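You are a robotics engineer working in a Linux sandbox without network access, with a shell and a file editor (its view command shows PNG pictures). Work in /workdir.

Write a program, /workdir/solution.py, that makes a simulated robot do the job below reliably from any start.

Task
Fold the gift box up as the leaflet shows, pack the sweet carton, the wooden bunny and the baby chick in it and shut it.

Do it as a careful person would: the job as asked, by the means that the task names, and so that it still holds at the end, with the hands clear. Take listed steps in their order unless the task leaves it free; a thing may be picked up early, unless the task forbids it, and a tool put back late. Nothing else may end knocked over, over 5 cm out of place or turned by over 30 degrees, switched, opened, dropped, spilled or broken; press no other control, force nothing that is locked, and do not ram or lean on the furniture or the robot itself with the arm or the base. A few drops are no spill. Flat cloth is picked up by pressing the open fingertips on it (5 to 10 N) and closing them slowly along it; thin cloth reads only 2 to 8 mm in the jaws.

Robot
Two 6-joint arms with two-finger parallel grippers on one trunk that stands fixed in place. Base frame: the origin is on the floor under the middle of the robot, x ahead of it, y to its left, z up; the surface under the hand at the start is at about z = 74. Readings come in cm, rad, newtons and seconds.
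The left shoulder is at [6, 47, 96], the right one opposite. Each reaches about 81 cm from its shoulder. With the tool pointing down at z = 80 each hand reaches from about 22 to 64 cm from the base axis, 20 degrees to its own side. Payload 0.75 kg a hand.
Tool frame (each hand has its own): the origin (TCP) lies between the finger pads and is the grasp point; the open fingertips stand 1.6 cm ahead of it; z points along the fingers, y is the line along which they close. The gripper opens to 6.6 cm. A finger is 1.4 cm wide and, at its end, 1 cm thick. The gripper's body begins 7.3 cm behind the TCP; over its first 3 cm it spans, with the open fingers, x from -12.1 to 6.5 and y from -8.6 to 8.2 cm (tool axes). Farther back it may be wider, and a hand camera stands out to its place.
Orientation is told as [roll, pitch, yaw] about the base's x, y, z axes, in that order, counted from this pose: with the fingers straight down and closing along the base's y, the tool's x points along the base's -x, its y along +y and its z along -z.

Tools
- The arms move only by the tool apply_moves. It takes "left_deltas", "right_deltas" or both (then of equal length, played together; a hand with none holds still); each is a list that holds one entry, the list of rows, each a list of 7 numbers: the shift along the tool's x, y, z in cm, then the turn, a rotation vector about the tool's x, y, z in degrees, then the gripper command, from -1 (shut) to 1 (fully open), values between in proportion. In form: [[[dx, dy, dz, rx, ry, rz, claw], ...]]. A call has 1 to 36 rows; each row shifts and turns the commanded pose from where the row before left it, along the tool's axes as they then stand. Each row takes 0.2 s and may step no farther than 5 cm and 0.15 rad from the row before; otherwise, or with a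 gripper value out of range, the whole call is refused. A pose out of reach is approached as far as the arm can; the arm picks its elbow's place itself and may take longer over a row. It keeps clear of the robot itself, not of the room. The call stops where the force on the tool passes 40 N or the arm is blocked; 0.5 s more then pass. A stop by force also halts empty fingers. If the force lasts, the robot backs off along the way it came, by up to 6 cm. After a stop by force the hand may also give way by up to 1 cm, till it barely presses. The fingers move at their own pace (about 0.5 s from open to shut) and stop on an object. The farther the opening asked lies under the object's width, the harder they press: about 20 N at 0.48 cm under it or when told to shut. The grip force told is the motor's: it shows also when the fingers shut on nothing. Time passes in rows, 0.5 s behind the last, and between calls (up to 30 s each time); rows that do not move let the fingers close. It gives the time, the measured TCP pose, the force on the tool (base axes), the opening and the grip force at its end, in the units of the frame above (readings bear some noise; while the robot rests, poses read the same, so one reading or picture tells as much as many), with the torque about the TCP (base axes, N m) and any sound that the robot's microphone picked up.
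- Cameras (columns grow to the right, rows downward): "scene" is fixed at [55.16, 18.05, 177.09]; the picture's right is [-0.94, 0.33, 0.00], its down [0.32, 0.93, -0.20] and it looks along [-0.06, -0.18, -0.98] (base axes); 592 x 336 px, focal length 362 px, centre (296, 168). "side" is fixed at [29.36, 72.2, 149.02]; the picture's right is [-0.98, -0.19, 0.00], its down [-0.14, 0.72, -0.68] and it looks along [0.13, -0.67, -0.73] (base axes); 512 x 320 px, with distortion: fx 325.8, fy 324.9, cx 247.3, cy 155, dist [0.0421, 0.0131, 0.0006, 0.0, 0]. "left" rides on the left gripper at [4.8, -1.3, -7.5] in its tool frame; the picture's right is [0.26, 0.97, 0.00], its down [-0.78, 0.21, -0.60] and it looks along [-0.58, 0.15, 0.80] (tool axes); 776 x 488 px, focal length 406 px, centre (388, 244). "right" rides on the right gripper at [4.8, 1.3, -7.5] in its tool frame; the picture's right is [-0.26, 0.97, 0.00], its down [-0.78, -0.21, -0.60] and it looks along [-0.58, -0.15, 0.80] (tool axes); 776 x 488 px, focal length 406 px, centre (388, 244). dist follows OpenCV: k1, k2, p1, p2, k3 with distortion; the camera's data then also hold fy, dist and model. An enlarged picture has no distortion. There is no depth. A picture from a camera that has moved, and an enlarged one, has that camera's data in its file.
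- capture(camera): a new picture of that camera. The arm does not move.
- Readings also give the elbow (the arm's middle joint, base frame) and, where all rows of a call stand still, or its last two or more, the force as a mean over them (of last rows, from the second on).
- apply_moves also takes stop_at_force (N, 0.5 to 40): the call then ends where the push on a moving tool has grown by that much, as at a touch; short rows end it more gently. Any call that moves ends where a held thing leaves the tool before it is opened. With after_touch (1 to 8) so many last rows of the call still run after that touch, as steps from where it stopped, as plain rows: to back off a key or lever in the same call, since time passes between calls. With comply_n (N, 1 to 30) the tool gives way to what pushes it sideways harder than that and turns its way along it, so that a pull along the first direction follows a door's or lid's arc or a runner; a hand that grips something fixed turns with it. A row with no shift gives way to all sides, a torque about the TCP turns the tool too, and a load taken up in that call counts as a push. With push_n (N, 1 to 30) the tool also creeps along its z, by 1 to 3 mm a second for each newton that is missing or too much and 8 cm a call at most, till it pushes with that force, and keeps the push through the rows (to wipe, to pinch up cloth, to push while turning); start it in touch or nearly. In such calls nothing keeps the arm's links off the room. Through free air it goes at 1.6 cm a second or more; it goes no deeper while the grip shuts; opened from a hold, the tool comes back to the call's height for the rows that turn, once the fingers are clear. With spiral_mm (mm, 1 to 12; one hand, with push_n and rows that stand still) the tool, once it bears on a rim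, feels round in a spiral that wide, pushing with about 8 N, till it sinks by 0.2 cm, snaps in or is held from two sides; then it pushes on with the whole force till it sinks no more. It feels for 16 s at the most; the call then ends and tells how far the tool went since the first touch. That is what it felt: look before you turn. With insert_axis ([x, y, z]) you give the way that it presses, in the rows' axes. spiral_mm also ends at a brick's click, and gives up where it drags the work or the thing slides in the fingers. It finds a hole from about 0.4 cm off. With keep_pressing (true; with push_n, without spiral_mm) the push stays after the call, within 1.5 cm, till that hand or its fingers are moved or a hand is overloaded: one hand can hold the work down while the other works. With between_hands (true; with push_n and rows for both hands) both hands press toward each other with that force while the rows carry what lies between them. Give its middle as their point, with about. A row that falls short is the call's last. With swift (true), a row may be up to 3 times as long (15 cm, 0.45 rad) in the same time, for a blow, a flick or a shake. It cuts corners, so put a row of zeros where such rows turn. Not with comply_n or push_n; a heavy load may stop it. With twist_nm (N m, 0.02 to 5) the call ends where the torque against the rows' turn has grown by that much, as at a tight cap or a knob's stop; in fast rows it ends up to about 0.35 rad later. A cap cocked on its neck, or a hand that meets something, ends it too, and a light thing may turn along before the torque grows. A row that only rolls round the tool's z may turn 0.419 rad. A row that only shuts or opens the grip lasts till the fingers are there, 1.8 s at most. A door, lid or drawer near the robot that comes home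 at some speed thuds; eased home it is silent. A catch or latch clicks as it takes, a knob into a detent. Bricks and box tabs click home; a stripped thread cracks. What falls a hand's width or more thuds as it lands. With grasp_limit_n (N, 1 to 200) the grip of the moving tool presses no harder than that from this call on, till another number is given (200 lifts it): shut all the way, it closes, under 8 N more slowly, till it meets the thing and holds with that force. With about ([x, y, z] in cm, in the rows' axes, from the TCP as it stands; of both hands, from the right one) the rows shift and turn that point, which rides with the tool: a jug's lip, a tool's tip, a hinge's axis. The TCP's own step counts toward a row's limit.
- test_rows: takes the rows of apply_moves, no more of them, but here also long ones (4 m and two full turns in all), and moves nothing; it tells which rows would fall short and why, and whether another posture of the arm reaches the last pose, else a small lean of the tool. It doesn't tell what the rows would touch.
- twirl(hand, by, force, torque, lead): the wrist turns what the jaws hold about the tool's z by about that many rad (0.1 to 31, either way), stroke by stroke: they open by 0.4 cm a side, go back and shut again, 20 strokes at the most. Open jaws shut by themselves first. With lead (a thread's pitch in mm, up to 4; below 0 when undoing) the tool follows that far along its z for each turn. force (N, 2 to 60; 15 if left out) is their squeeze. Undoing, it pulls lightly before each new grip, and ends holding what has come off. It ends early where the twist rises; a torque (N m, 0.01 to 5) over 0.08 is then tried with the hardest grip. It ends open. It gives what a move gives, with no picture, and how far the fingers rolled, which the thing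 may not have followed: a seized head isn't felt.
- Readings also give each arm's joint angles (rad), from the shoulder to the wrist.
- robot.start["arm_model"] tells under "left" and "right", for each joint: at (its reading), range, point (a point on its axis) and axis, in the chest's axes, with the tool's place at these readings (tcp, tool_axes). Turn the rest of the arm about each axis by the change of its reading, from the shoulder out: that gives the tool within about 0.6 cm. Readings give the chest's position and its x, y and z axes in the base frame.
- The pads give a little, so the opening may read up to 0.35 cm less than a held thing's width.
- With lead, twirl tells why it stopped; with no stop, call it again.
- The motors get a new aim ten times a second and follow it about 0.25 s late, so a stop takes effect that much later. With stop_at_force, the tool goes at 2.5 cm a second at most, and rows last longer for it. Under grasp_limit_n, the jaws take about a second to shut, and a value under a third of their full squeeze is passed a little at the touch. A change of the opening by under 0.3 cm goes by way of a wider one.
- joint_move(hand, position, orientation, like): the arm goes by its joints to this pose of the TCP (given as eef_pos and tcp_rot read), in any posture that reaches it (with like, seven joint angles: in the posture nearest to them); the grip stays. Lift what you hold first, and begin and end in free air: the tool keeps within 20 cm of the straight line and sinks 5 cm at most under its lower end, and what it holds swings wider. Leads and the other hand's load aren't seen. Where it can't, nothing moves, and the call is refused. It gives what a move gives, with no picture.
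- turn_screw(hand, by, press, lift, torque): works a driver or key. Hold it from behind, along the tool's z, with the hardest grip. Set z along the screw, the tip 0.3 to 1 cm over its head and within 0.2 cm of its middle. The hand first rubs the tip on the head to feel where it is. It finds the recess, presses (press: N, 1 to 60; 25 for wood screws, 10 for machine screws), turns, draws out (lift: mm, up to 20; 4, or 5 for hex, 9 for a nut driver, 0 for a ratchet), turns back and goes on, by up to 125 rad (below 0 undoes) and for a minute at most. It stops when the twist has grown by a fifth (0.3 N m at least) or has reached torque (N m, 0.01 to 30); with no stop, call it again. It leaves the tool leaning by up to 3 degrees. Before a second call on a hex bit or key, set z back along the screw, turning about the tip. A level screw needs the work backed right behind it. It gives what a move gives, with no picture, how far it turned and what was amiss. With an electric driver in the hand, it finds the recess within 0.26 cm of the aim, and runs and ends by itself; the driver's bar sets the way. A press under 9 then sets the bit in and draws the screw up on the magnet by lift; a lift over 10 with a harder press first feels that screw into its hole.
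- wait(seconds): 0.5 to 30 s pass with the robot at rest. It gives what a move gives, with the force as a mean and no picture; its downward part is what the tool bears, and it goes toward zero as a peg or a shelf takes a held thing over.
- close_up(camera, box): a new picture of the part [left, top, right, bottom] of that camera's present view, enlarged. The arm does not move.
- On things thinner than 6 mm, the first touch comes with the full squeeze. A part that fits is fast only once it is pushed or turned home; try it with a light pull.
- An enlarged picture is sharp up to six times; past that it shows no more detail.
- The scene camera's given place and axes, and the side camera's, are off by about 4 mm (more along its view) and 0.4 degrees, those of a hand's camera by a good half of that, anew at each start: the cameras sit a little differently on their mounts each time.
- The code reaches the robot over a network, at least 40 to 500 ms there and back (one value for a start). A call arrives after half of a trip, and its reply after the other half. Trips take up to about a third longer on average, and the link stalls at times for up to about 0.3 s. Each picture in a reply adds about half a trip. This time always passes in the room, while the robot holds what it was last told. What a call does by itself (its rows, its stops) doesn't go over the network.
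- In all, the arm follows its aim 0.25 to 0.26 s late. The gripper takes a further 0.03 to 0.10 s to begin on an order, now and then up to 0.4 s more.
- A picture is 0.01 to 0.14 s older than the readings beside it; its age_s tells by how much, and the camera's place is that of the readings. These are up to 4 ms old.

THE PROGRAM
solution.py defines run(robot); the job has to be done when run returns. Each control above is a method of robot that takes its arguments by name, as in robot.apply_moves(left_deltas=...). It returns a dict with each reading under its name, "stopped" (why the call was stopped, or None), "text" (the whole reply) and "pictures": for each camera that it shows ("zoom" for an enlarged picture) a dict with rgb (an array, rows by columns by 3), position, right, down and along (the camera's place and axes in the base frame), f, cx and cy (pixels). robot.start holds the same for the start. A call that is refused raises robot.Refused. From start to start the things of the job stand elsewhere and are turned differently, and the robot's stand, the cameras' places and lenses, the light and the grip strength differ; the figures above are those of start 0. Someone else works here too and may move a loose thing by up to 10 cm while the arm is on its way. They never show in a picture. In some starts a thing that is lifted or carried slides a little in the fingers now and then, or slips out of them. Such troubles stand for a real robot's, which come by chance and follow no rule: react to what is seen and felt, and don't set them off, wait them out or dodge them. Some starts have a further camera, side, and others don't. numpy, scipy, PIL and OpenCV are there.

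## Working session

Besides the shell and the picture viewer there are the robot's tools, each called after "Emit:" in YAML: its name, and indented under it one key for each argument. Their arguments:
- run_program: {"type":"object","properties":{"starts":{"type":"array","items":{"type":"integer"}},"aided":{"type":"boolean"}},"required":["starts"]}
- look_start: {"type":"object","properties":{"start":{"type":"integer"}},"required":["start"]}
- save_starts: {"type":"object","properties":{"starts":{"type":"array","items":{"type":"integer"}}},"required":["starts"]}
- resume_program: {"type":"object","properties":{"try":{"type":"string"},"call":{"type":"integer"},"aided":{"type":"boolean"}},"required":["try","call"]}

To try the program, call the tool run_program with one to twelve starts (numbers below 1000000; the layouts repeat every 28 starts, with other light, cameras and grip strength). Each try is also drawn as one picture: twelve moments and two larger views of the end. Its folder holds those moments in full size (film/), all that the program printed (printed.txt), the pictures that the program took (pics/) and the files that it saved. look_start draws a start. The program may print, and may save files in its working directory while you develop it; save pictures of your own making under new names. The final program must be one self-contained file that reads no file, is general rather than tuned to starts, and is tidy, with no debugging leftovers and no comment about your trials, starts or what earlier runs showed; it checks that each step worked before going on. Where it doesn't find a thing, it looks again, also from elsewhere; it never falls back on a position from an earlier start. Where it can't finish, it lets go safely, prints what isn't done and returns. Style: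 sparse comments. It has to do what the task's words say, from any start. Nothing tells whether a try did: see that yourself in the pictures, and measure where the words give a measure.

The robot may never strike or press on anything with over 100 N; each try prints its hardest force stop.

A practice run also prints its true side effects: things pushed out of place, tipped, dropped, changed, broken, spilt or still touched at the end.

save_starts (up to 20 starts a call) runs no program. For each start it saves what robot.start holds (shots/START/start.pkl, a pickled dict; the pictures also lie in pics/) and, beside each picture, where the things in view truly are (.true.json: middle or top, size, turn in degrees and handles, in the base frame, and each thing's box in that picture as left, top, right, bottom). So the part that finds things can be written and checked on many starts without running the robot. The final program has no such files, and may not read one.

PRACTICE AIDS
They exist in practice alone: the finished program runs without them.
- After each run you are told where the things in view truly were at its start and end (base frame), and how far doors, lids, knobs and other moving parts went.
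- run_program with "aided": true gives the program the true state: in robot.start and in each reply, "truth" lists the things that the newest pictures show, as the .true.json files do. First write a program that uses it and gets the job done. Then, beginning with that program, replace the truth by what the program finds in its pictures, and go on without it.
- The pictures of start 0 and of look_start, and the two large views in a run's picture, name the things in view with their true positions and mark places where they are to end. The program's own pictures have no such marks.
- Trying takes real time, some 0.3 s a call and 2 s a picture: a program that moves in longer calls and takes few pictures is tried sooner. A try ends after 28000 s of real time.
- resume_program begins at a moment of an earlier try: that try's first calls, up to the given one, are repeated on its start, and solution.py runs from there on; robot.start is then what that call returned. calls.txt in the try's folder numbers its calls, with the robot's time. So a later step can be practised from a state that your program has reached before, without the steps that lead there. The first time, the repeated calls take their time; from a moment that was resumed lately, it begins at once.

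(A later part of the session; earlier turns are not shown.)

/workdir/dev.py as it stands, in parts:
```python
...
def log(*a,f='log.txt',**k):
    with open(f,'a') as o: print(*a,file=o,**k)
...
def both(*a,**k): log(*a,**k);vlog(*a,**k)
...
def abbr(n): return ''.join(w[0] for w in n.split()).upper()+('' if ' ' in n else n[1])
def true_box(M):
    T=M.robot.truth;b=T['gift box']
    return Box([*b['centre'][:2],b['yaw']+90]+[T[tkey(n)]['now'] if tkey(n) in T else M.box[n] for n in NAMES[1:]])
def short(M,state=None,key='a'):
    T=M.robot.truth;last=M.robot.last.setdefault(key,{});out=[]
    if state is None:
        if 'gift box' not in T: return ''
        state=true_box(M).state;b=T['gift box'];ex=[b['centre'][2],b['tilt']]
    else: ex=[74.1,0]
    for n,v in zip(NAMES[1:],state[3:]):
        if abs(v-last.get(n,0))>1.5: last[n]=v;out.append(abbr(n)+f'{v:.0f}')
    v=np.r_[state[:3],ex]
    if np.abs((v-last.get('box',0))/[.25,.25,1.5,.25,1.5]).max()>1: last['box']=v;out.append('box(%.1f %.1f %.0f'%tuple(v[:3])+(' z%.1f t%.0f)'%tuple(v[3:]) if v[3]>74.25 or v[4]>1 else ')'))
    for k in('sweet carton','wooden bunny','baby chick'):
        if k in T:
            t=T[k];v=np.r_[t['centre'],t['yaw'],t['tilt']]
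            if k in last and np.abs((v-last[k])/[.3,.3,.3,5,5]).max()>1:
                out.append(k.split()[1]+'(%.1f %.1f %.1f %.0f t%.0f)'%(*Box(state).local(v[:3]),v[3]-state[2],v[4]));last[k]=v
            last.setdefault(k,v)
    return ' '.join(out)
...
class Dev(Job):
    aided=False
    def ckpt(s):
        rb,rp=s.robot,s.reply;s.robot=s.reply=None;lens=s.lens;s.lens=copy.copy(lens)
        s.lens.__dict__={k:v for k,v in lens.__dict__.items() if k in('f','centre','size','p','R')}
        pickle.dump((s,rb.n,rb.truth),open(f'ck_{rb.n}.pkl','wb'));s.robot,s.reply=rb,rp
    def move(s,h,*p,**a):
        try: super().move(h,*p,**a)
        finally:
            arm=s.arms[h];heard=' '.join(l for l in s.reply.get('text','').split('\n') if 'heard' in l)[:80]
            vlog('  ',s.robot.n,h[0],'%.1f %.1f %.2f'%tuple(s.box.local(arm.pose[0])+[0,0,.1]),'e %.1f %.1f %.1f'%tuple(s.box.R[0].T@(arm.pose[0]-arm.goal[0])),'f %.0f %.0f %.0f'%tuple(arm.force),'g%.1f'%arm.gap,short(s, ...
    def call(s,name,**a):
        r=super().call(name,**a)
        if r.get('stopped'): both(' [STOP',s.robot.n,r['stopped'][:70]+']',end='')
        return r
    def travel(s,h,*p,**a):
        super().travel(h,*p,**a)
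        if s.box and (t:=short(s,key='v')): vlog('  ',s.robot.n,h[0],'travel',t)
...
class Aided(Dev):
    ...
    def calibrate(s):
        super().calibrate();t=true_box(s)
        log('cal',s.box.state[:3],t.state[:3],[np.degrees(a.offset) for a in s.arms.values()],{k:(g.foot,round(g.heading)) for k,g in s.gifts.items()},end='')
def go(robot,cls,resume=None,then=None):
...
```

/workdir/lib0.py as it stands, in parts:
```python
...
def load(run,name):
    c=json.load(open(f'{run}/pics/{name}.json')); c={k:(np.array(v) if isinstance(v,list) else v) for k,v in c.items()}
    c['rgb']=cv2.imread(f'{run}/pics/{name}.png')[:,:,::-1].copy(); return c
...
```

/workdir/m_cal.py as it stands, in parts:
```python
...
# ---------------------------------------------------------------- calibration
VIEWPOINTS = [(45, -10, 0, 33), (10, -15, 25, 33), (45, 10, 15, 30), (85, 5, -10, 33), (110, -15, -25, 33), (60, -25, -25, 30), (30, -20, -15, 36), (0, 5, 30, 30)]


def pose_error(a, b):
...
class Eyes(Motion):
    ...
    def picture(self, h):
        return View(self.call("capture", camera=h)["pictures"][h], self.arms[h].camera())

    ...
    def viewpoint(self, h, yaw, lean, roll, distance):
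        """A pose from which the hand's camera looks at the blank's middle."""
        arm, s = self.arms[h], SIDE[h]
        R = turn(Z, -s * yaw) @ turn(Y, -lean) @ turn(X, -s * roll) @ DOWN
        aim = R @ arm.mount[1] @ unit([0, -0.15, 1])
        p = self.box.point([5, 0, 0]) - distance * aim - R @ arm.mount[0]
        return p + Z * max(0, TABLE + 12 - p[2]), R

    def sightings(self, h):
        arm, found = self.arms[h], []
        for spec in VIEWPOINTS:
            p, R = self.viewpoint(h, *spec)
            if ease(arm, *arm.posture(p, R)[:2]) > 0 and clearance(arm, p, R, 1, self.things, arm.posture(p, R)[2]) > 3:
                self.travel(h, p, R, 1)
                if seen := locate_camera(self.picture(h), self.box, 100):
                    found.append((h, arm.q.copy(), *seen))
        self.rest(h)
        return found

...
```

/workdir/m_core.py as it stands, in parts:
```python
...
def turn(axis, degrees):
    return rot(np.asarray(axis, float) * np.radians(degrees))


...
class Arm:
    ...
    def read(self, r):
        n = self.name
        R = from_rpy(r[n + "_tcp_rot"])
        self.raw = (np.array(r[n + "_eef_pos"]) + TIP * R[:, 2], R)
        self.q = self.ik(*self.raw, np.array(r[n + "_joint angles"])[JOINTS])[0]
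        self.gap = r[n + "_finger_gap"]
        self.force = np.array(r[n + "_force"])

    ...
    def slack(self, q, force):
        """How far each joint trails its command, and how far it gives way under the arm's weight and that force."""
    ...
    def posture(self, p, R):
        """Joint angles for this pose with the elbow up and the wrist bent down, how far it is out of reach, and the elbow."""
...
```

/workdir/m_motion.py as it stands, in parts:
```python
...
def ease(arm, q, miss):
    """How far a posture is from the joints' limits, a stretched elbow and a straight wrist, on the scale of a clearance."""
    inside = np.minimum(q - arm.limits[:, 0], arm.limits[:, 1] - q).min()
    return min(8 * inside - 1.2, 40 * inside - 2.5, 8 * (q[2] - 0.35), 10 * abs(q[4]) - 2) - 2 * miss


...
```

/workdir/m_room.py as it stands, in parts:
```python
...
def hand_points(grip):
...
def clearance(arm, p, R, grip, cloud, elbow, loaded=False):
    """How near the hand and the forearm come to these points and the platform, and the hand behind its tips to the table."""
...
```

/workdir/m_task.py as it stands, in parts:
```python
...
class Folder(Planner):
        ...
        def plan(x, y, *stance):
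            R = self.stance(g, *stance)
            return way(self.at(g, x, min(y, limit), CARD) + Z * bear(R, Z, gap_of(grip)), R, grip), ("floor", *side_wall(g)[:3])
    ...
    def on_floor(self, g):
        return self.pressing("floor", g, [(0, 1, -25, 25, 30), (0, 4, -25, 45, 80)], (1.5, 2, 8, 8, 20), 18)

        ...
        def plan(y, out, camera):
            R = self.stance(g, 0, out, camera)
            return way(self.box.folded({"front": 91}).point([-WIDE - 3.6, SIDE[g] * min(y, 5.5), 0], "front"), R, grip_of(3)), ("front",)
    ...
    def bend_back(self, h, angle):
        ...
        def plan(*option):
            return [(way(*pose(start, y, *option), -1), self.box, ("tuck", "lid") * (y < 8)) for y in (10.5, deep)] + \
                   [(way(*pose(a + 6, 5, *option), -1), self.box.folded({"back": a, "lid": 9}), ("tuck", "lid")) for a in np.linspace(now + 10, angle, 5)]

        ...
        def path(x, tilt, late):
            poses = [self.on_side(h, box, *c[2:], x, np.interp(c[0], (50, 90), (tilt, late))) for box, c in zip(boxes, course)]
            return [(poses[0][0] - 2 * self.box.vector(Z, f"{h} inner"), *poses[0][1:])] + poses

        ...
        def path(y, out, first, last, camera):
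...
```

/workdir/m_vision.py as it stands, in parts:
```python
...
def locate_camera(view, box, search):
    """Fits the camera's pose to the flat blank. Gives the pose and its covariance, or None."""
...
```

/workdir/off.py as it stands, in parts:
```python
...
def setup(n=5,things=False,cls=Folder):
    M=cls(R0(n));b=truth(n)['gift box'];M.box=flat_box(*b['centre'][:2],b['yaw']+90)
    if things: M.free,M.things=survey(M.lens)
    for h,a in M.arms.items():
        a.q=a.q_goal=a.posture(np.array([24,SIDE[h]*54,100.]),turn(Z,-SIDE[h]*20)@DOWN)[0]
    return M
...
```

```bash
cd /workdir; cat lg; for s in 10 2; do echo == $s; cat runs/063_start$s/verbose.txt | cut -c1-150 | head -48; done; ls runs/063_start0 runs/063_start0/pics | head -70
```

```text
#!/bin/bash
d=$(ls -d /workdir/runs/* | tail -1); n=$(basename $d | cut -c1-3)
for r in /workdir/runs/${n}_*; do echo $r; cat $r/log.txt | cut -c1-${1:-220}; done; date +%T
== 10
   5 l travel box(30.8 11.4 31)

33 68s cpu16 lift the back wall:
   chose left 1.3 [14.] [  0.   1. -25.  25.  30.]
   39 r 0.0 -1.1 0.48 e 0.0 -0.1 -0.3 f -1 -2 17 g0.0  
 -> box(30.8 11.4 31)
   chose left 1.2 [14.] []
   48 l 23.6 10.3 0.41 e 0.1 0.1 0.3 f -5 3 13 g0.0  
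   49 l 23.2 8.3 0.47 e -0.3 -0.6 0.1 f -4 3 2 g0.0  
   50 l 23.3 8.1 0.43 e -0.2 -0.3 0.0 f -4 5 2 g0.0  
   51 l 18.8 7.5 12.72 e -0.2 -0.6 0.4 f -1 1 -2 g0.0  
   53 l 21.7 11.8 8.02 e 0.1 -0.0 -0.0 f 2 -1 -2 g0.0  
 -> 

58 118s cpu17 lift the back wall:
   chose left 1.2 [14.] []
   62 l 23.7 10.1 0.41 e 0.2 -0.1 0.3 f -2 3 9 g0.0  
   63 l 23.1 8.4 0.43 e -0.4 -0.6 0.0 f -5 4 0 g0.0  
   64 l 23.2 8.1 0.43 e -0.3 -0.2 0.0 f -6 4 2 g0.0  
   65 l 18.8 7.4 12.60 e -0.1 -0.7 0.3 f 0 1 -3 g0.0 box(31.0 11.4 29) 
   67 l 21.8 11.6 8.08 e 0.1 -0.2 0.1 f 4 -1 -2 g0.0  
 -> box(31.0 11.4 29)

72 148s cpu17 lift the back wall:
   chose left 1.3 [14.] []
   75 l 23.4 10.4 0.42 e -0.1 0.1 0.3 f -5 1 15 g0.0  
   76 l 23.1 8.3 0.46 e -0.4 -0.7 0.0 f -3 2 2 g0.0  
   77 l 23.2 8.1 0.41 e -0.3 -0.3 -0.0 f -5 5 1 g0.0  
   78 l 18.7 7.4 12.66 e -0.3 -0.6 0.4 f 0 0 -2 g0.0  
   80 l 21.7 11.7 8.10 e 0.0 -0.1 0.1 f 3 -1 -2 g0.0  
 -> 

85 178s cpu18 lift the back wall:
   chose left 1.4 [14.] []
   88 l 23.4 10.3 0.38 e -0.1 0.0 0.3 f -3 1 13 g0.0  
   89 l 23.2 8.3 0.43 e -0.4 -0.6 0.0 f -2 3 2 g0.0  
   90 l 23.2 8.1 0.41 e -0.3 -0.2 0.0 f -7 6 3 g0.0 box(31.1 11.4 27) 
   91 l 18.7 7.3 12.63 e -0.3 -0.7 0.4 f -0 1 -3 g0.0  
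   93 l 21.7 11.8 7.96 e 0.0 -0.0 -0.1 f 3 -1 -1 g0.0  
 -> box(31.1 11.4 27)

98 207s cpu18 lift the back wall:
   chose left 1.5 [14.] []
   101 l 23.5 10.3 0.40 e -0.0 0.0 0.3 f -2 2 14 g0.0  
   102 l 23.2 8.3 0.42 e -0.3 -0.6 0.0 f -4 5 3 g0.0  
   103 l 23.2 8.3 0.41 e -0.3 -0.0 0.0 f -10 6 7 g0.0  
   104 l 18.8 7.4 12.67 e -0.2 -0.6 0.4 f -0 0 -3 g0.0  
   106 l 21.8 11.7 8.01 e 0.1 -0.1 -0.0 f 3 -2 -2 g0.0  
== 2
   5 l travel box(28.3 2.4 -25)

33 72s cpu17 lift the back wall:
   chose left 0.5 [33.9] [  1.3  -1.  -20.1  24.3  24.2]
   39 r 1.3 1.0 0.53 e -0.0 0.0 -0.2 f 2 2 16 g0.0  
 -> box(28.2 2.4 -25)
   chose left 0.5 [37.1] []
   48 l 23.5 10.3 0.47 e 0.1 -0.0 0.2 f -1 2 6 g0.0  
   49 l 23.1 8.0 0.48 e -0.3 -1.0 0.0 f -1 4 2 g0.0  
   50 l 23.2 7.8 0.49 e -0.2 -0.5 0.0 f -2 7 3 g0.0  
   51 l 18.1 6.1 12.50 e -0.8 -2.0 0.2 f 4 -3 -2 g0.0  
   53 l 21.7 11.9 8.02 e 0.1 -0.0 -0.1 f 3 -4 -2 g0.0  
 -> 

58 126s cpu19 lift the back wall:
   chose left 0.4 [35.9] []
   64 l 23.4 10.3 0.43 e 0.0 0.0 0.2 f -3 3 8 g0.0  
   65 l 23.2 8.1 0.50 e -0.2 -0.9 0.1 f 0 4 3 g0.0  
   66 l 23.2 8.1 0.47 e -0.2 -0.3 0.0 f -4 10 6 g0.0  
   67 l 18.0 6.0 12.32 e -0.9 -2.1 0.1 f 4 -3 -2 g0.0  
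   69 l 21.7 12.1 7.94 e 0.1 0.2 -0.2 f 5 -3 -2 g0.0  
 -> 

74 161s cpu20 lift the back wall:
   chose left 0.4 [35.8] []
   78 l 23.4 10.3 0.44 e 0.0 0.1 0.2 f -4 5 10 g0.0  
   79 l 23.1 8.0 0.47 e -0.3 -0.9 0.0 f -1 3 4 g0.0  
   80 l 23.1 8.0 0.46 e -0.3 -0.4 0.0 f -3 11 5 g0.0  
   81 l 18.2 6.2 12.23 e -0.7 -1.9 -0.0 f 5 -3 -2 g0.0  
   83 l 21.6 12.1 7.92 e 0.0 0.2 -0.2 f 3 -4 -2 g0.0  
 -> 

88 194s cpu21 lift the back wall:
   chose left 0.4 [35.8] []
   93 l 23.5 10.3 0.44 e 0.1 0.0 0.2 f -5 7 11 g0.0  
   94 l 23.1 7.9 0.47 e -0.3 -1.1 0.0 f -2 6 2 g0.0  
   95 l 23.2 7.8 0.45 e -0.2 -0.5 0.0 f -5 10 5 g0.0  
   96 l 18.2 6.3 12.27 e -0.7 -1.8 -0.0 f 4 -2 -1 g0.0 box(28.1 2.4 -27) 
   98 l 21.9 12.0 7.99 e 0.3 0.1 -0.2 f 4 -4 -2 g0.0  
 -> box(28.1 2.4 -27)

103 228s cpu22 lift the back wall:
   chose left 0.4 [36.4] []
   109 l 23.5 10.2 0.44 e 0.1 -0.1 0.2 f -5 4 9 g0.0  
   110 l 23.2 8.2 0.46 e -0.2 -0.8 0.0 f -1 4 2 g0.0  
   111 l 23.2 8.0 0.45 e -0.2 -0.4 0.0 f -5 10 4 g0.0  
   112 l 18.2 6.2 12.34 e -0.7 -2.0 0.1 f 5 -3 -1 g0.0  
   114 l 21.7 12.1 8.14 e 0.1 0.2 0.0 f 5 -3 -2 g0.0  
runs/063_start0:
calls.txt
ck_94.pkl
film
film.png
log.txt
pics
printed.txt
solution.py
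verbose.txt

runs/063_start0/pics:
000_left.json
000_left.png
000_right.json
000_right.png
000_scene.json
000_scene.png
000_side.json
000_side.png
004_zoom.json
004_zoom.png
005_zoom.json
005_zoom.png
007_left.json
007_left.png
010_left.json
010_left.png
012_left.json
012_left.png
015_left.json
015_left.png
017_left.json
017_left.png
020_left.json
020_left.png
022_left.json
022_left.png
025_left.json
025_left.png
029_right.json
029_right.png
032_zoom.json
032_zoom.png
033_zoom.json
033_zoom.png
034_zoom.json
034_zoom.png
036_left.json
036_left.png
039_left.json
039_left.png
041_left.json
041_left.png
044_left.json
044_left.png
046_left.json
046_left.png
049_left.json
049_left.png
051_left.json
051_left.png
054_left.json
054_left.png
058_right.json
058_right.png
061_zoom.json
061_zoom.png
062_zoom.json
062_zoom.png
```

```bash
cd /workdir; for s in 15 22 21; do echo == $s; cat runs/063_start$s/verbose.txt | cut -c1-150 | head -26; done
```

```text
== 15
   5 l travel box(30.1 15.3 16)

33 75s cpu17 lift the back wall:
   chose left 0.9 [13.6] [  0.    1.9 -26.   25.   30. ]
   39 r -0.2 -1.8 0.37 e -0.2 0.0 -0.4 f 1 -1 17 g0.0  
 -> box(30.1 15.3 16)
   chose left 1.6 [13.6] []
   47 l 23.6 10.3 0.26 e 0.1 -0.0 0.1 f -6 1 10 g0.0  
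   48 l 23.4 8.7 0.26 e -0.1 -0.3 -0.0 f -4 6 2 g0.0  
   49 l 23.6 8.5 0.32 e 0.0 -0.2 0.1 f -4 6 0 g0.0  
   50 l 18.9 8.0 12.20 e -0.0 -0.4 0.1 f 2 2 -3 g0.0 Ba36 Li12 box(30.3 15.3 14) 
   52 l 21.7 11.7 8.20 e 0.0 -0.1 0.2 f 4 -2 -2 g0.0 Ba11 
   53 l travel Li-2
 -> Ba11 box(30.3 15.2 14)

57 128s cpu18 raise the back wall:

END m, option, _ = self.choose(step)
                      ~~~~~~~~~~~^^^^^^
  File "/workdir/dev.py", line 67, in choose
    r=super().choose(work,hold,**k);vlog('   chose',work.h,'%.1f'%r[0],r[1],r[2]);log(' %s%s%.1f'%(work.h[0],'+'*bool(hold),r[0]),end='');return r
  File "/workdir/m_plan.py", line 96, in choose
    for score, k in sorted(((worth(seed), k) for k, seed in enumerate(seeds)), reverse=True)[:3]:
                    ~~~~~~^^^^^^^^^^^^^^^^^^^^^^^^^^^^^^^^^^^^^^^^^^^^^^^^^^^^^^^^^^^^^^^^^^
  File "/workdir/m_plan.py", line 96, in <genexpr>
    for score, k in sorted(((worth(seed), k) for k, seed in enumerate(seeds)), reverse=True)[:3]:
== 22
   5 l travel box(38.1 10.8 7)

31 67s cpu17 lift the back wall:
   chose left 0.9 [19.3] [  1.6   2.4 -26.   25.   40.5]
   37 r 1.6 -2.6 0.45 e -0.0 -0.1 -0.2 f -0 -1 18 g0.0  
 -> box(38.1 10.8 7)
   chose left 1.1 [19.3] []
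   45 l 23.4 10.3 0.27 e -0.1 0.1 0.1 f -5 2 9 g0.0  
   46 l 23.3 8.9 0.26 e -0.2 -0.1 -0.0 f -4 6 3 g0.0  
   47 l 23.4 8.8 0.27 e -0.1 -0.0 -0.0 f -6 8 3 g0.0  
   48 l 18.2 7.0 12.47 e -0.8 -1.6 0.3 f 5 -2 -2 g0.0  
   50 l 21.8 11.7 8.19 e 0.2 -0.1 0.1 f 5 -1 -1 g0.0  
 -> 

55 118s cpu17 lift the back wall:
   chose left 0.8 [16.3] []
   59 l 23.6 10.4 0.22 e 0.1 0.2 0.1 f -3 2 10 g0.0  
   60 l 23.6 8.8 0.22 e 0.1 -0.2 -0.0 f 1 4 1 g0.0  
   61 l 23.7 8.6 0.21 e 0.2 -0.1 -0.0 f -6 8 3 g0.0 box(38.2 10.8 5) 
   62 l 19.0 8.2 12.25 e -0.0 -0.2 0.2 f 6 2 -1 g0.0 Ba37 Li11 
   64 l 21.8 11.8 7.99 e 0.1 0.0 -0.0 f 5 -2 -2 g0.0 Ba12 
   65 l travel Li-1
 -> Ba12 box(38.4 10.8 4)

69 149s cpu18 raise the back wall:

== 21
   5 l travel box(33.1 17.9 -10)

33 67s cpu16 lift the back wall:
   chose left 0.9 [17.] [  1.6   4.7 -28.5  42.5  94. ]
 FAILED the box has moved -> box(32.9 17.9 -11)

46 94s cpu17 lift the back wall:
   chose left 0.9 [11.7] [ -0.1   3.8 -26.5  42.5  80. ]
   49 r travel chick(11.1 -29.2 2.0 -112 t0)
   52 r -0.2 -3.8 0.88 e 0.0 0.0 0.0 f -1 -3 6 g0.0  
 FAILED the right hand fell short -> chick(11.1 -29.4 2.0 -112 t0)

59 117s cpu17 lift the back wall:
   chose left 0.8 [11.7] [ -0.1   3.8 -26.5  42.5  80. ]
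   65 r -0.4 -3.8 0.90 e 0.0 0.0 0.0 f -0 -4 6 g0.0  
 FAILED the right hand fell short -> 

72 140s cpu18 lift the back wall:
   chose left 1.0 [11.2] [ -0.1   4.6 -27.5  42.5  80. ]
   78 r -0.2 -4.2 3.02 e 0.0 0.0 0.0 f -0 -5 2 g0.0  
 FAILED the right hand fell short -> 

85 162s cpu18 lift the back wall:
   chose left 1.0 [11.2] [ -0.1   4.6 -27.5  42.5  80. ]
   91 r -0.4 -4.0 3.32 e 0.0 0.0 0.0 f -1 -4 1 g0.0  
 FAILED the right hand fell short -> 
```

```bash
cd /workdir; ls old; grep -n "def catch_edge" -A22 old/m_task.py; grep -n "def lift_back" -A40 old/m_task.py | head -70; cat off.py | head -60
```

```text
cal1.py
cal2.py
cal3.py
cal4.py
col.py
dev.py
fake.py
fr.py
fr2.py
fr3.py
geo.py
m_box.py
m_cal.py
m_core.py
m_motion.py
m_plan.py
m_room.py
m_task.py
m_vision.py
old_task1.py
s1.py
s2.py
sol_a.py
sol_b.py
sol_side.py
srch.py
t1.py
trk.py
tune.py
why.py
89:    def catch_edge(self, h, p, R, inward):
90-        """Sets the shut fingertips on the table and slides them to p, against an edge. Gives how high the table was felt."""
91-        arm = self.arms[h]
92-        self.travel(h, p - 1.3 * inward + Z, R, -1)
93-        self.settle(h)
94-        self.move(h, way(p - 1.3 * inward, speed=3), way(push=-5 * Z))
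95-        self.st('down', h)
96-        error = (arm.pose[0] - p) * Z
97-        self.move(h, way(p + error, push=PRELOAD * inward - 5 * Z, speed=2), *[way(push=PRELOAD * inward - f * Z) for f in (4, 3, 2)])
98-        self.st('met', h)
99-        error = error + np.interp((arm.pose[0] - p) @ inward, (-1.3, -0.4, 0, 0.6), (-0.9, 0, 0, 0.6)) * inward
100-        self.move(h, way(p + error, push=PRELOAD * inward - 1.5 * Z))
101-        self.st('caught', h)
102-        return error
103-
104-    def on_floor(self, g):
105-        return self.pressing(g, [(0, 1, -25, 25, 30), (0, 4, -25, 45, 80)], (1.5, 2, 8, 8, 20))
106-
107-    def lift_back(self, h):
108-        """Raises back wall, lid and tuck flap as one, by the flap's side edge."""
109-        inward, ahead = self.along(h, 0, -1, 0), self.box.vector(X)
110-
111-        def pose(a, tilt):
107:    def lift_back(self, h):
108-        """Raises back wall, lid and tuck flap as one, by the flap's side edge."""
109-        inward, ahead = self.along(h, 0, -1, 0), self.box.vector(X)
110-
111-        def pose(a, tilt):
112-            c, s = polar(a)
113-            ce, se = polar(a + min(a / 4, 3))
114-            R = turn(self.box.vector([ce, 0, se]), -SIDE[h] * np.interp(a, (0, 3, 20, 36), (-1, 12, 15, 35))) @ self.stance(h, -tilt, 0, -12)
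115-            return self.at(h, WIDE + 17.7 * c, 7.84, 17.7 * s) - R[:, 1] * np.sign(R[:, 1] @ inward) + 0.7 * R[:, 0] * np.sign(R[:, 0] @ ahead), R
116-
117-        def plan(tilt):
118-            raised = [self.box.folded({"back": a, "lid": 9 * (a > 0)}) for a in (0, 18, 38, 85)]
119-            return [(way(*pose(a, tilt), -1), box, ("tuck", "lid")) for a, box in zip((0, 20, 44), raised)] + [(None, raised[3], ())]
120-        option = self.prepare(h, Options(plan, [(14,)], (4,)), self.on_floor(OTHER[h]), 18)
121-        error = self.catch_edge(h, *pose(0, *option), inward)
122-
123-        def arc(angles):
124-            return [way(pose(a, *option)[0] + error, pose(a, *option)[1], push=PRELOAD * inward, speed=12) for a in angles]
125-        self.move(h, *arc((0.6, 1.6, 3, 6, 10, 15, 20, 25, 30, 35, 40, 44))); self.st('44', h)
126-        self.call('wait', seconds=6); self.st('held', h)
127-        self.move(h, *arc((36, 28)), way(), way(pose(28, *option)[0] - 3 * inward)); self.st('off', h)
128-
129-    def bend_back(self, h, angle):
130-        """Hooks the shut fingers behind the tuck flap and bends the back wall over."""
131-        now = self.box["back"]
132-        start = max(now - 14, 5)
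133-
134-        def pose(a, y, *option):
135-            c, s = polar(a)
136-            stance = (np.interp(a, (start, angle), ends) for ends in zip(option[:3], option[3:]))
137-            return self.at(h, WIDE + 17.8 * c + 0.9 * s, y, 17.8 * s - 0.9 * c), self.stance(h, *stance)
138-
139-        def plan(*option):
140-            return [(way(*pose(start, 10.5, *option), -1), self.box, ())] + \
141-                   [(way(*pose(a + 6, 5, *option), -1), self.box.folded({"back": a, "lid": 9}), ("tuck", "lid")) for a in np.linspace(now + 10, angle, 5)]
142-        if now < 40:
143-            option = self.prepare(h, Options(plan, [(0, 48, 90, 0, 48, 90)], (8, 2, 15, 8, 6, 20)), self.on_floor(OTHER[h]), 18)
144-        else:
145-            option = self.prepare(h, Options(plan, [(0, 40, 60, 0, 20, 30), (0, 40, 0, 0, 25, 0)], (8, 4, 25, 8, 8, 25)), self.on_flap(OTHER[h]), 14)
146-        self.travel(h, *pose(start, 10.5, *option), -1)
147-        deep = 7.84 - min(2.84, 17.8 * np.radians(now - start) * 0.8)
"""offline planning helpers"""
import sys,os,pickle,time;sys.path.insert(0,'/workdir')
os.environ['OMP_NUM_THREADS']=os.environ['OPENBLAS_NUM_THREADS']='1'
from m_task import *
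from lib0 import truth
np.set_printoptions(precision=1,suppress=True,linewidth=200)
class R0:
    Refused=Exception
    def __init__(s,n): s.start=pickle.load(open(f'/workdir/shots/{n}/start.pkl','rb'))
def setup(n=5,things=False,cls=Folder):
    M=cls(R0(n));b=truth(n)['gift box'];M.box=flat_box(*b['centre'][:2],b['yaw']+90)
    if things: M.free,M.things=survey(M.lens)
    for h,a in M.arms.items():
        a.q=a.q_goal=a.posture(np.array([24,SIDE[h]*54,100.]),turn(Z,-SIDE[h]*20)@DOWN)[0]
    return M
def who(self,arm,p,R,grip,box,touched):
    e=arm.posture(p,R)[2];c=box_cloud(box,touched)
    cs={n:clearance(arm,p,R,grip,c[SPOT_PANEL==i],e) for i,n in enumerate(NAMES)}
    cs['env']=clearance(arm,p,R,grip,self.things[:0],e)-.002
    cs['things']=clearance(arm,p,R,grip,self.things,e)-.001
    w=min(cs,key=cs.get);return '%.1f%s'%(cs[w],w.replace('left ','l').replace('right ','r').replace(' ','')) if cs[w]<.6 else ''
def es(arm,q,miss,*_):
    if miss>.02: return ' X%.1f'%miss
    lim=np.minimum(q-arm.limits[:,0],arm.limits[:,1]-q)
    return (' L%d'%lim.argmin() if lim.min()<.22 else '')+(' q2=%.2f'%q[2] if q[2]<.42 else '')+(' S%.2f'%q[4] if abs(q[4])<.25 else '')
def explain(self,h,stages,held):
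    arm=self.arms[h];other=self.arms[OTHER[h]];o=[];rest=(*other.goal,other.grip);head=''
    if held:
        rest,borne=held[0][:3],held[1];head='H'+es(other,*other.posture(*rest[:2]))
    for pt,box,touched in filter(None,stages):
        if not pt: o.append('h:'+(who(self,other,*rest,box,borne) if held else ''));continue
        p,R,grip=pt[:3]
        q,miss,e=arm.posture(p,R)
        c=clearance(arm,p,R,grip,arm_cloud(other,*rest),e);w=who(self,arm,p,R,grip,box,touched)
        hw=who(self,other,*rest,box,borne) if held else ''
        o.append(w+es(arm,q,miss)+(' %.1farm'%c if c<.6 and c<clearance(arm,p,R,grip,self.things,e) else '')+(' H:'+hw if hw else ''))
    return head+' '+'|'.join(o)
def test(M,step,why=False):
    room,a,b=M.choose(step,step.hold)
    if why: print('  %.1f'%room,a,b,explain(M,step.h,step.plan(*a),step.hold and step.hold.plan(*b)))
    return room
UP={'back':85,'lid':5};UP2={**UP,'front':88};EARS={**UP2,**{f'{h} {w} ear':88 for h in HANDS for w in('front','back')}}
def side(h,o,t,i): return {f'{h} outer':o,f'{h} top':t,f'{h} inner':i}
RD={**EARS,**side('right',90,90,90)};DONE={**RD,**side('left',90,90,90)};WINGS={**DONE,'left wing':92,'right wing':92}
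MAIN={'lf':({'back':81,'lid':5},lambda M:M.lift_front('left')),'bb':({'back':81,'lid':5,'front':50},lambda M:M.bend_back('left',150)),
'bf':({**UP,'front':50},lambda M:M.bend_front('left',147)),'lbe':(UP2,lambda M:M.fold_ear('left','back',148)),
'lfe':({**UP2,'left back ear':88},lambda M:M.fold_ear('left','front',152)),
'rbe':({**UP2,'left back ear':88,'left front ear':88},lambda M:M.fold_ear('right','back',148)),
'rfe':({**EARS,'right front ear':0},lambda M:M.fold_ear('right','front',152)),'sq':({**EARS,'back':75},lambda M:M.square_back('right'))}
for h,B in(('right',EARS),('left',RD)):
    MAIN[h[0]+'li']=(B,lambda M,h=h:M.lift_side(h));MAIN[h[0]+'ra']=({**B,**side(h,0,5,23)},lambda M,h=h:M.raise_side(h))
    MAIN[h[0]+'ro']=({**B,**side(h,48,10,28)},lambda M,h=h:M.roll_side(h));MAIN[h[0]+'cl']=({**B,**side(h,90,80,100)},lambda M,h=h:M.click_side(h))
LID={'lw':(DONE,lambda M:M.fold_wing('left',155)),'rw':({**DONE,'left wing':92},lambda M:M.fold_wing('right',155)),
'tu':(WINGS,lambda M:M.fold_tuck('right',95)),'sh':({**WINGS,'tuck':56},lambda M:M.shut_lid('right'))}
def row(M,place,steps,why=False):
    o=[]
    for k,(f,s) in steps.items():
        M.box=flat_box(*place).folded(f)
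        if why: print(k,end='')
        o.append(test(M,s(M),why))
```

```bash
cd /workdir; cat runs/063_start10/calls.txt | sed -n 46,52p | cut -c1-1500; python3 - <<'E'
import json,glob
for s in range(28):
    t=json.load(open(glob.glob(f'shots/{s}/pics/*scene.true.json')[0]))
    T=t if isinstance(t,list) else t.get('things',t)
    b=[x for x in T if x['name']=='gift box'][0]
    print(s,b['centre'][:2],b['yaw']+90,end=' | ')
E
```

```text
46 95.9 s apply_moves
47 96.8 s apply_moves
48 98.1 s apply_moves
49 100.3 s apply_moves
50 101.2 s apply_moves
51 105.2 s apply_moves
52 111.9 s wait
0 [36.9, 21.0] -6.0 | 1 [32.3, 12.7] -12.0 | 2 [28.3, 2.4] -25.0 | 3 [32.3, 2.9] -15.0 | 4 [36.9, 14.2] -1.0 | 5 [34.9, 8.1] 3.0 | 6 [26.1, 3.2] -4.0 | 7 [37.9, 15.8] -8.0 | 8 [25.9, 2.6] -20.0 | 9 [35.7, 10.9] -17.0 | 10 [30.8, 11.4] 31.0 | 11 [31.2, 9.9] -9.0 | 12 [38.0, 19.7] 5.0 | 13 [33.5, 16.0] 14.0 | 14 [28.5, 5.3] -22.0 | 15 [30.1, 15.3] 16.0 | 16 [33.9, 8.1] -23.0 | 17 [32.6, 5.6] 20.0 | 18 [25.2, 8.6] -27.0 | 19 [33.7, 10.3] 22.0 | 20 [25.9, 13.3] -10.0 | 21 [33.1, 17.9] -10.0 | 22 [38.1, 10.8] 7.0 | 23 [37.1, 17.2] 8.0 | 24 [36.8, 11.9] -24.0 | 25 [35.7, 19.3] 24.0 | 26 [33.0, 20.3] -11.0 | 27 [24.3, 15.5] 9.0 | 
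```

```bash
cd /workdir; ls runs/063_start21; grep -n "" runs/063_start21/calls.txt | sed -n 48,56p; cat runs/063_start21/printed.txt | head; python3 - <<'E'
import sys;sys.path.insert(0,'/workdir')
from dev import *
M,n,T=pickle.load(open('runs/063_start21/ck_59.pkl','rb'))
a=M.arms['right'];print(np.degrees(a.offset),M.box.state[:3])
h=M.on_floor('right');p,R,g,*_=h.plan(-0.1,3.8,-26.5,42.5,80)[0]
q,miss,e=a.posture(p,R);print(np.round(q,2),miss,ease(a,q,miss),a.limits.T)
np.set_printoptions(precision=3)
print(q,q-a.offset, a.slack(q,np.array([0,0,-18.])))
qq=q-a.offset-a.slack(q,np.array([0,0,-18.]))[1];print(qq,a.fk(qq),p)
pp,RR=a.fk(qq);out=hand_points(-1)@RR.T+pp-[17,0,83];print(np.maximum(out[:,0],out[:,2]).min())
E
```

```text
calls.txt
ck_33.pkl
ck_46.pkl
ck_59.pkl
ck_72.pkl
ck_85.pkl
ck_98.pkl
film
film.png
log.txt
look_0038.pkl
look_0046.pkl
look_0051.pkl
look_0059.pkl
look_0064.pkl
look_0072.pkl
look_0077.pkl
look_0085.pkl
look_0090.pkl
look_0098.pkl
pics
printed.txt
solution.py
verbose.txt
48:48 105.4 s apply_moves
49:49 106.3 s apply_moves
50:50 106.5 s close_up
51:51 106.8 s capture
52:52 108.2 s apply_moves
53:53 109.9 s apply_moves
54:54 117.3 s apply_moves
55:55 117.5 s close_up
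56:56 117.8 s capture
[-0.9 -0.5  0.8  0.  -0.7 -2.8] [ 32.9  18.1 -11. ]
[ 1.2  1.   1.2 -1.1  0.3  0.9] 0 0.8247139886401931 [[-3.1 -1.8  0.  -3.1 -1.8 -3.1]
 [ 3.1  1.2  3.1  3.1  2.2  3.1]]
[ 1.255  0.969  1.254 -1.074  0.305  0.868] [ 1.27   0.978  1.24  -1.075  0.318  0.917] (array([0.005, 0.015, 0.009, 0.004, 0.002, 0.006]), array([ 0.   , -0.016, -0.028, -0.031, -0.005, -0.   ]))
[ 1.27   0.993  1.267 -1.044  0.323  0.917] (array([30.927, 13.452, 72.615]), array([[-0.133, -0.884,  0.448],
       [-0.765,  0.379,  0.521],
       [-0.631, -0.274, -0.726]])) [32.077 14.389 74.97 ]
0.5465518133871079
```

View /workdir/runs/063_start21/film.png

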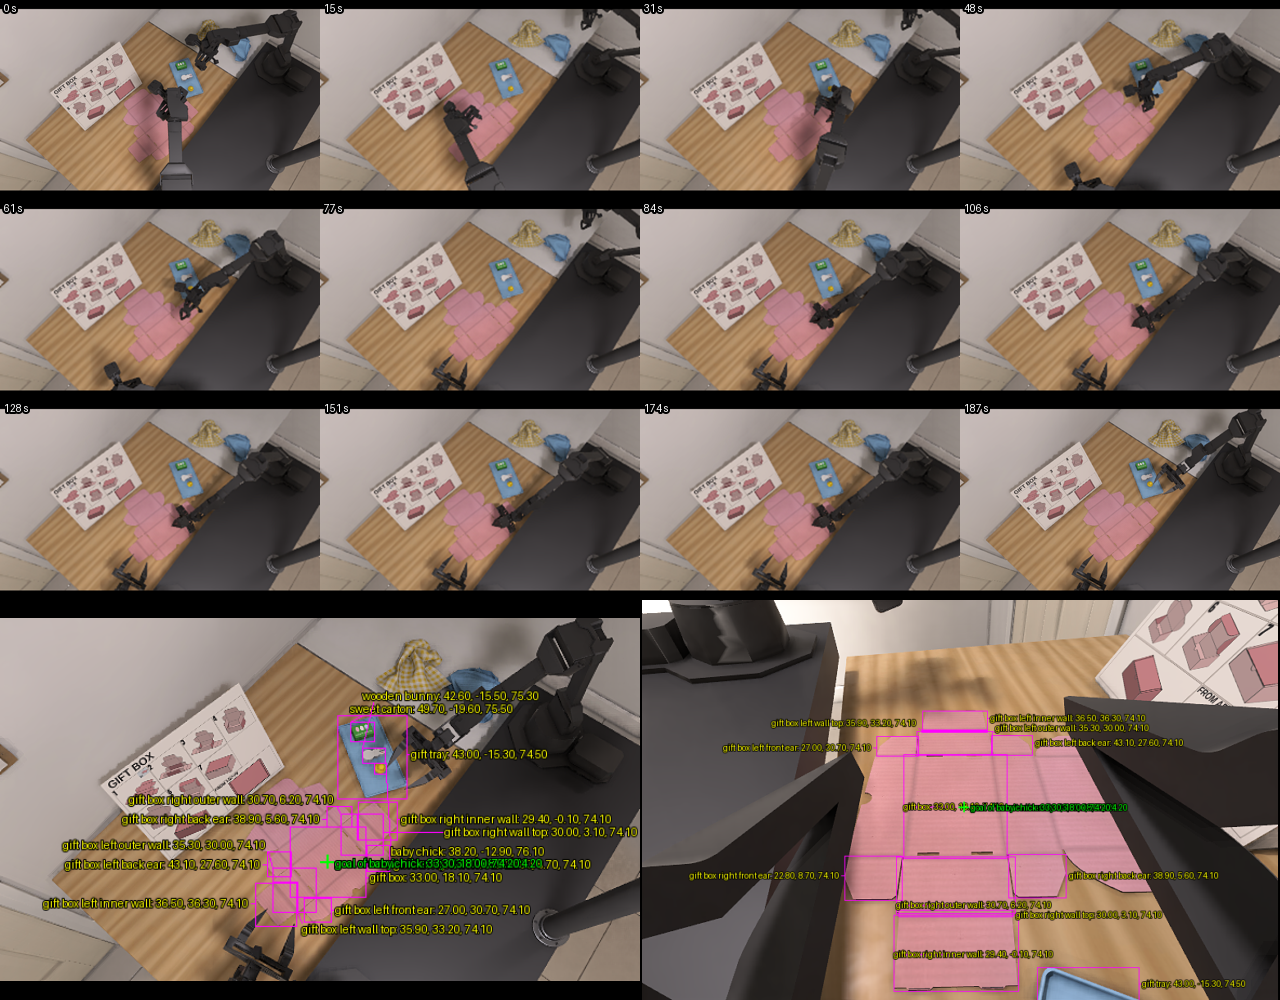

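```bash
cd /workdir; python3 - <<'E'
import re
def sub(f,a,b,n=1):
    s=open(f).read();assert s.count(a)>=1,(f,a);open(f,'w').write(s.replace(a,b) if n==0 else s.replace(a,b,n))
sub('m_task.py','("tuck", "lid") * (y < 8)) for y in (10.5, deep)]','touched) for y, touched in ((10.5, ()), (deep, ("tuck", "lid")))]')
sub('m_cal.py','''VIEWPOINTS = [(45, -10, 0, 33), (10, -15, 25, 33), (45, 10, 15, 30), (85, 5, -10, 33), (110, -15, -25, 33), (60, -25, -25, 30), (30, -20, -15, 36), (0, 5, 30, 30)]
''','''VIEWPOINTS = [(45, -10, 0, 33), (10, -15, 25, 33), (45, 10, 15, 30), (85, 5, -10, 33), (110, -15, -25, 33), (60, -25, -25, 30), (30, -20, -15, 36), (0, 5, 30, 30)]
VIEWPOINTS += [(yaw, lean, roll, 35) for lean in (10, 0, 20) for yaw in (60, 30, 90, 5, 115) for roll in (0, 25, -25, 45, -45)]
''')
sub('m_cal.py','''        arm, found = self.arms[h], []
        for spec in VIEWPOINTS:
            p, R = self.viewpoint(h, *spec)
            if ease(arm, *arm.posture(p, R)[:2]) > 0 and clearance(arm, p, R, 1, self.things, arm.posture(p, R)[2]) > 3:
                self.travel(h, p, R, 1)
                if seen := locate_camera(self.picture(h), self.box, 100):
                    found.append((h, arm.q.copy(), *seen))
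''','''        arm, tried, found = self.arms[h], [], []
        for spec in VIEWPOINTS:
            p, R = self.viewpoint(h, *spec)
            q, miss, elbow = arm.posture(p, R)
            new = all(np.linalg.norm(q - other) > 0.45 for other in tried)
            if len(found) < 8 and len(tried) < 12 and new and ease(arm, q, miss) > 0 and clearance(arm, p, R, 1, self.things, elbow) > 3:
                tried.append(q)
                self.travel(h, p, R, 1)
                if seen := locate_camera(self.picture(h), self.box, 100):
                    found.append((h, arm.q.copy(), *seen))
''')
# dev: truth in the calibrated frame
sub('dev.py','''    return Box([*b['centre'][:2],b['yaw']+90]+[''','''    return Box([*to_cal(M,b['centre'])[:2],b['yaw']+90+M.frame[2][0]]+[''')
sub('dev.py','def true_box(M):','''def to_cal(M,p):
    a,b,(dy,)=M.frame;return turn(Z,dy)@(np.array(p,float)-[*a,0])+[*b,0]
def true_box(M):''')
sub('dev.py',"v=np.r_[t['centre'],t['yaw'],t['tilt']]","v=np.r_[to_cal(M,t['centre']),t['yaw'],t['tilt']]")
sub('dev.py',"    aided=False\n","    aided=False\n    frame=((0,0),(0,0),(0,))\n")
sub('dev.py',"        log('cal',s.box.state[:3]","        s.frame=(t.state[:2],s.box.state[:2],(np.clip(s.box.state[2]-t.state[2],-.5,.5)*0+s.box.state[2]-t.state[2],))\n        log('cal',s.box.state[:3]")
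sub('dev.py',"np.clip(s.box.state[2]-t.state[2],-.5,.5)*0+","")
sub('dev.py',"        if r.get('stopped'): both(","        if 'out of reach' in r.get('text',''): both(' [SHORT',s.robot.n,[l[:300] for l in r['text'].split('\\n') if 'out of reach' in l],']',end='')\n        if r.get('stopped'): both(")
E
cat > /tmp/t.py <<'E'
import sys;sys.path.insert(0,'/workdir')
from off import *
for n in range(28):
    M=setup(n,True);o=[]
    for h in HANDS:
        arm=M.arms[h];tried=[];idx=[]
        for i,spec in enumerate(VIEWPOINTS):
            p,R=M.viewpoint(h,*spec);q,miss,elbow=arm.posture(p,R)
            if len(tried)<8 and all(np.linalg.norm(q-x)>.45 for x in tried) and ease(arm,q,miss)>0 and clearance(arm,p,R,1,M.things,elbow)>3:
                tried.append(q);idx.append(i)
        o.append(idx)
    print(n,o)
E
python3 /tmp/t.py; python3 - <<'E'
import pickle,sys
sys.path.insert(0,'/workdir')
from dev import *
r=pickle.load(open('/workdir/runs/063_start10/look_0058.pkl','rb'))
for k in('gift box','gift box tuck flap','gift box back wall'): print(r['truth'].get(k))
E
```

```text
0 [[0, 1, 2, 3, 4, 5, 6, 7], [7, 14, 16, 20, 26, 30, 32, 41]]
1 [[0, 1, 2, 3, 4, 5, 7, 9], [1, 2, 3, 4, 7, 9, 10, 11]]
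2 [[0, 1, 2, 3, 4, 7, 9, 10], [0, 1, 2, 3, 4, 7, 9, 10]]
3 [[0, 1, 2, 3, 4, 7, 9, 10], [0, 1, 2, 3, 4, 7, 9, 10]]
4 [[0, 1, 2, 3, 4, 5, 7, 9], [2, 3, 4, 7, 9, 10, 13, 14]]
5 [[0, 1, 2, 3, 4, 5, 7, 9], [1, 2, 3, 4, 7, 9, 10, 11]]
6 [[0, 1, 2, 3, 4, 7, 9, 10], [0, 1, 2, 3, 4, 7, 9, 10]]
7 [[0, 1, 2, 3, 4, 5, 7, 9], [2, 3, 4, 7, 9, 10, 14, 16]]
8 [[0, 1, 2, 3, 4, 7, 9, 10], [0, 1, 2, 3, 4, 7, 9, 10]]
9 [[0, 1, 2, 3, 4, 5, 7, 9], [1, 2, 3, 4, 7, 9, 10, 11]]
10 [[0, 1, 2, 3, 4, 5, 7, 9], [1, 2, 3, 4, 7, 9, 10, 11]]
11 [[0, 1, 2, 3, 4, 5, 7, 9], [1, 2, 3, 4, 7, 9, 10, 11]]
12 [[0, 1, 2, 3, 4, 5, 6, 7], [7, 14, 16, 20, 26, 30, 32, 41]]
13 [[0, 1, 2, 3, 4, 5, 6, 7], [2, 3, 7, 9, 14, 16, 20, 26]]
14 [[0, 1, 2, 3, 4, 7, 9, 10], [0, 1, 2, 3, 4, 7, 9, 10]]
15 [[0, 1, 2, 3, 4, 5, 6, 7], [2, 3, 4, 7, 9, 11, 14, 16]]
16 [[0, 1, 2, 3, 4, 7, 9, 10], [1, 2, 3, 4, 7, 9, 10, 11]]
17 [[0, 1, 2, 3, 4, 5, 7, 9], [1, 2, 3, 4, 7, 9, 10, 11]]
18 [[0, 1, 2, 3, 4, 5, 7, 9], [1, 2, 3, 4, 7, 9, 10, 11]]
19 [[0, 1, 2, 3, 4, 5, 7, 9], [1, 2, 3, 4, 7, 9, 10, 11]]
20 [[0, 1, 2, 3, 4, 5, 6, 7], [1, 2, 3, 4, 7, 9, 10, 11]]
21 [[0, 1, 2, 3, 4, 5, 6, 7], [2, 3, 7, 9, 14, 16, 20, 26]]
22 [[0, 1, 2, 3, 4, 5, 7, 9], [2, 3, 4, 7, 9, 10, 13, 14]]
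23 [[0, 1, 2, 3, 4, 5, 7, 9], [2, 3, 7, 9, 14, 16, 20, 26]]
24 [[0, 1, 2, 3, 4, 5, 7, 9], [1, 2, 3, 4, 7, 9, 10, 11]]
25 [[0, 1, 2, 3, 4, 5, 6, 7], [7, 14, 16, 20, 26, 30, 32, 41]]
26 [[0, 1, 2, 3, 4, 5, 6, 7], [2, 3, 7, 9, 14, 16, 18, 20]]
27 [[0, 1, 2, 3, 4, 5, 6, 7], [1, 2, 3, 4, 7, 9, 10, 11]]
{'name': 'gift box', 'centre': [30.9, 11.4, 74.1], 'size': [18.1, 10.7, 0.2], 'yaw': -60.0, 'tilt': 0, 'foot_top_z': [74.0, 74.2]}
{'name': 'gift box tuck flap', 'centre': [52.1, 23.7, 74.1], 'handles': [[53.8, 24.6, 74.1]], 'moves': 'turns', 'axis': [0.5, -0.87, 0.0], 'pivot': [49.8, 22.3, 74.1], 'now': -0.5, 'shut_open': [90.0, 0.0]}
{'name': 'gift box back wall', 'centre': [38.2, 15.6, 74.1], 'moves': 'turns', 'axis': [0.5, -0.87, 0.0], 'pivot': [35.6, 14.1, 74.1], 'now': 0.1, 'shut_open': [90.0, 0.0]}
```

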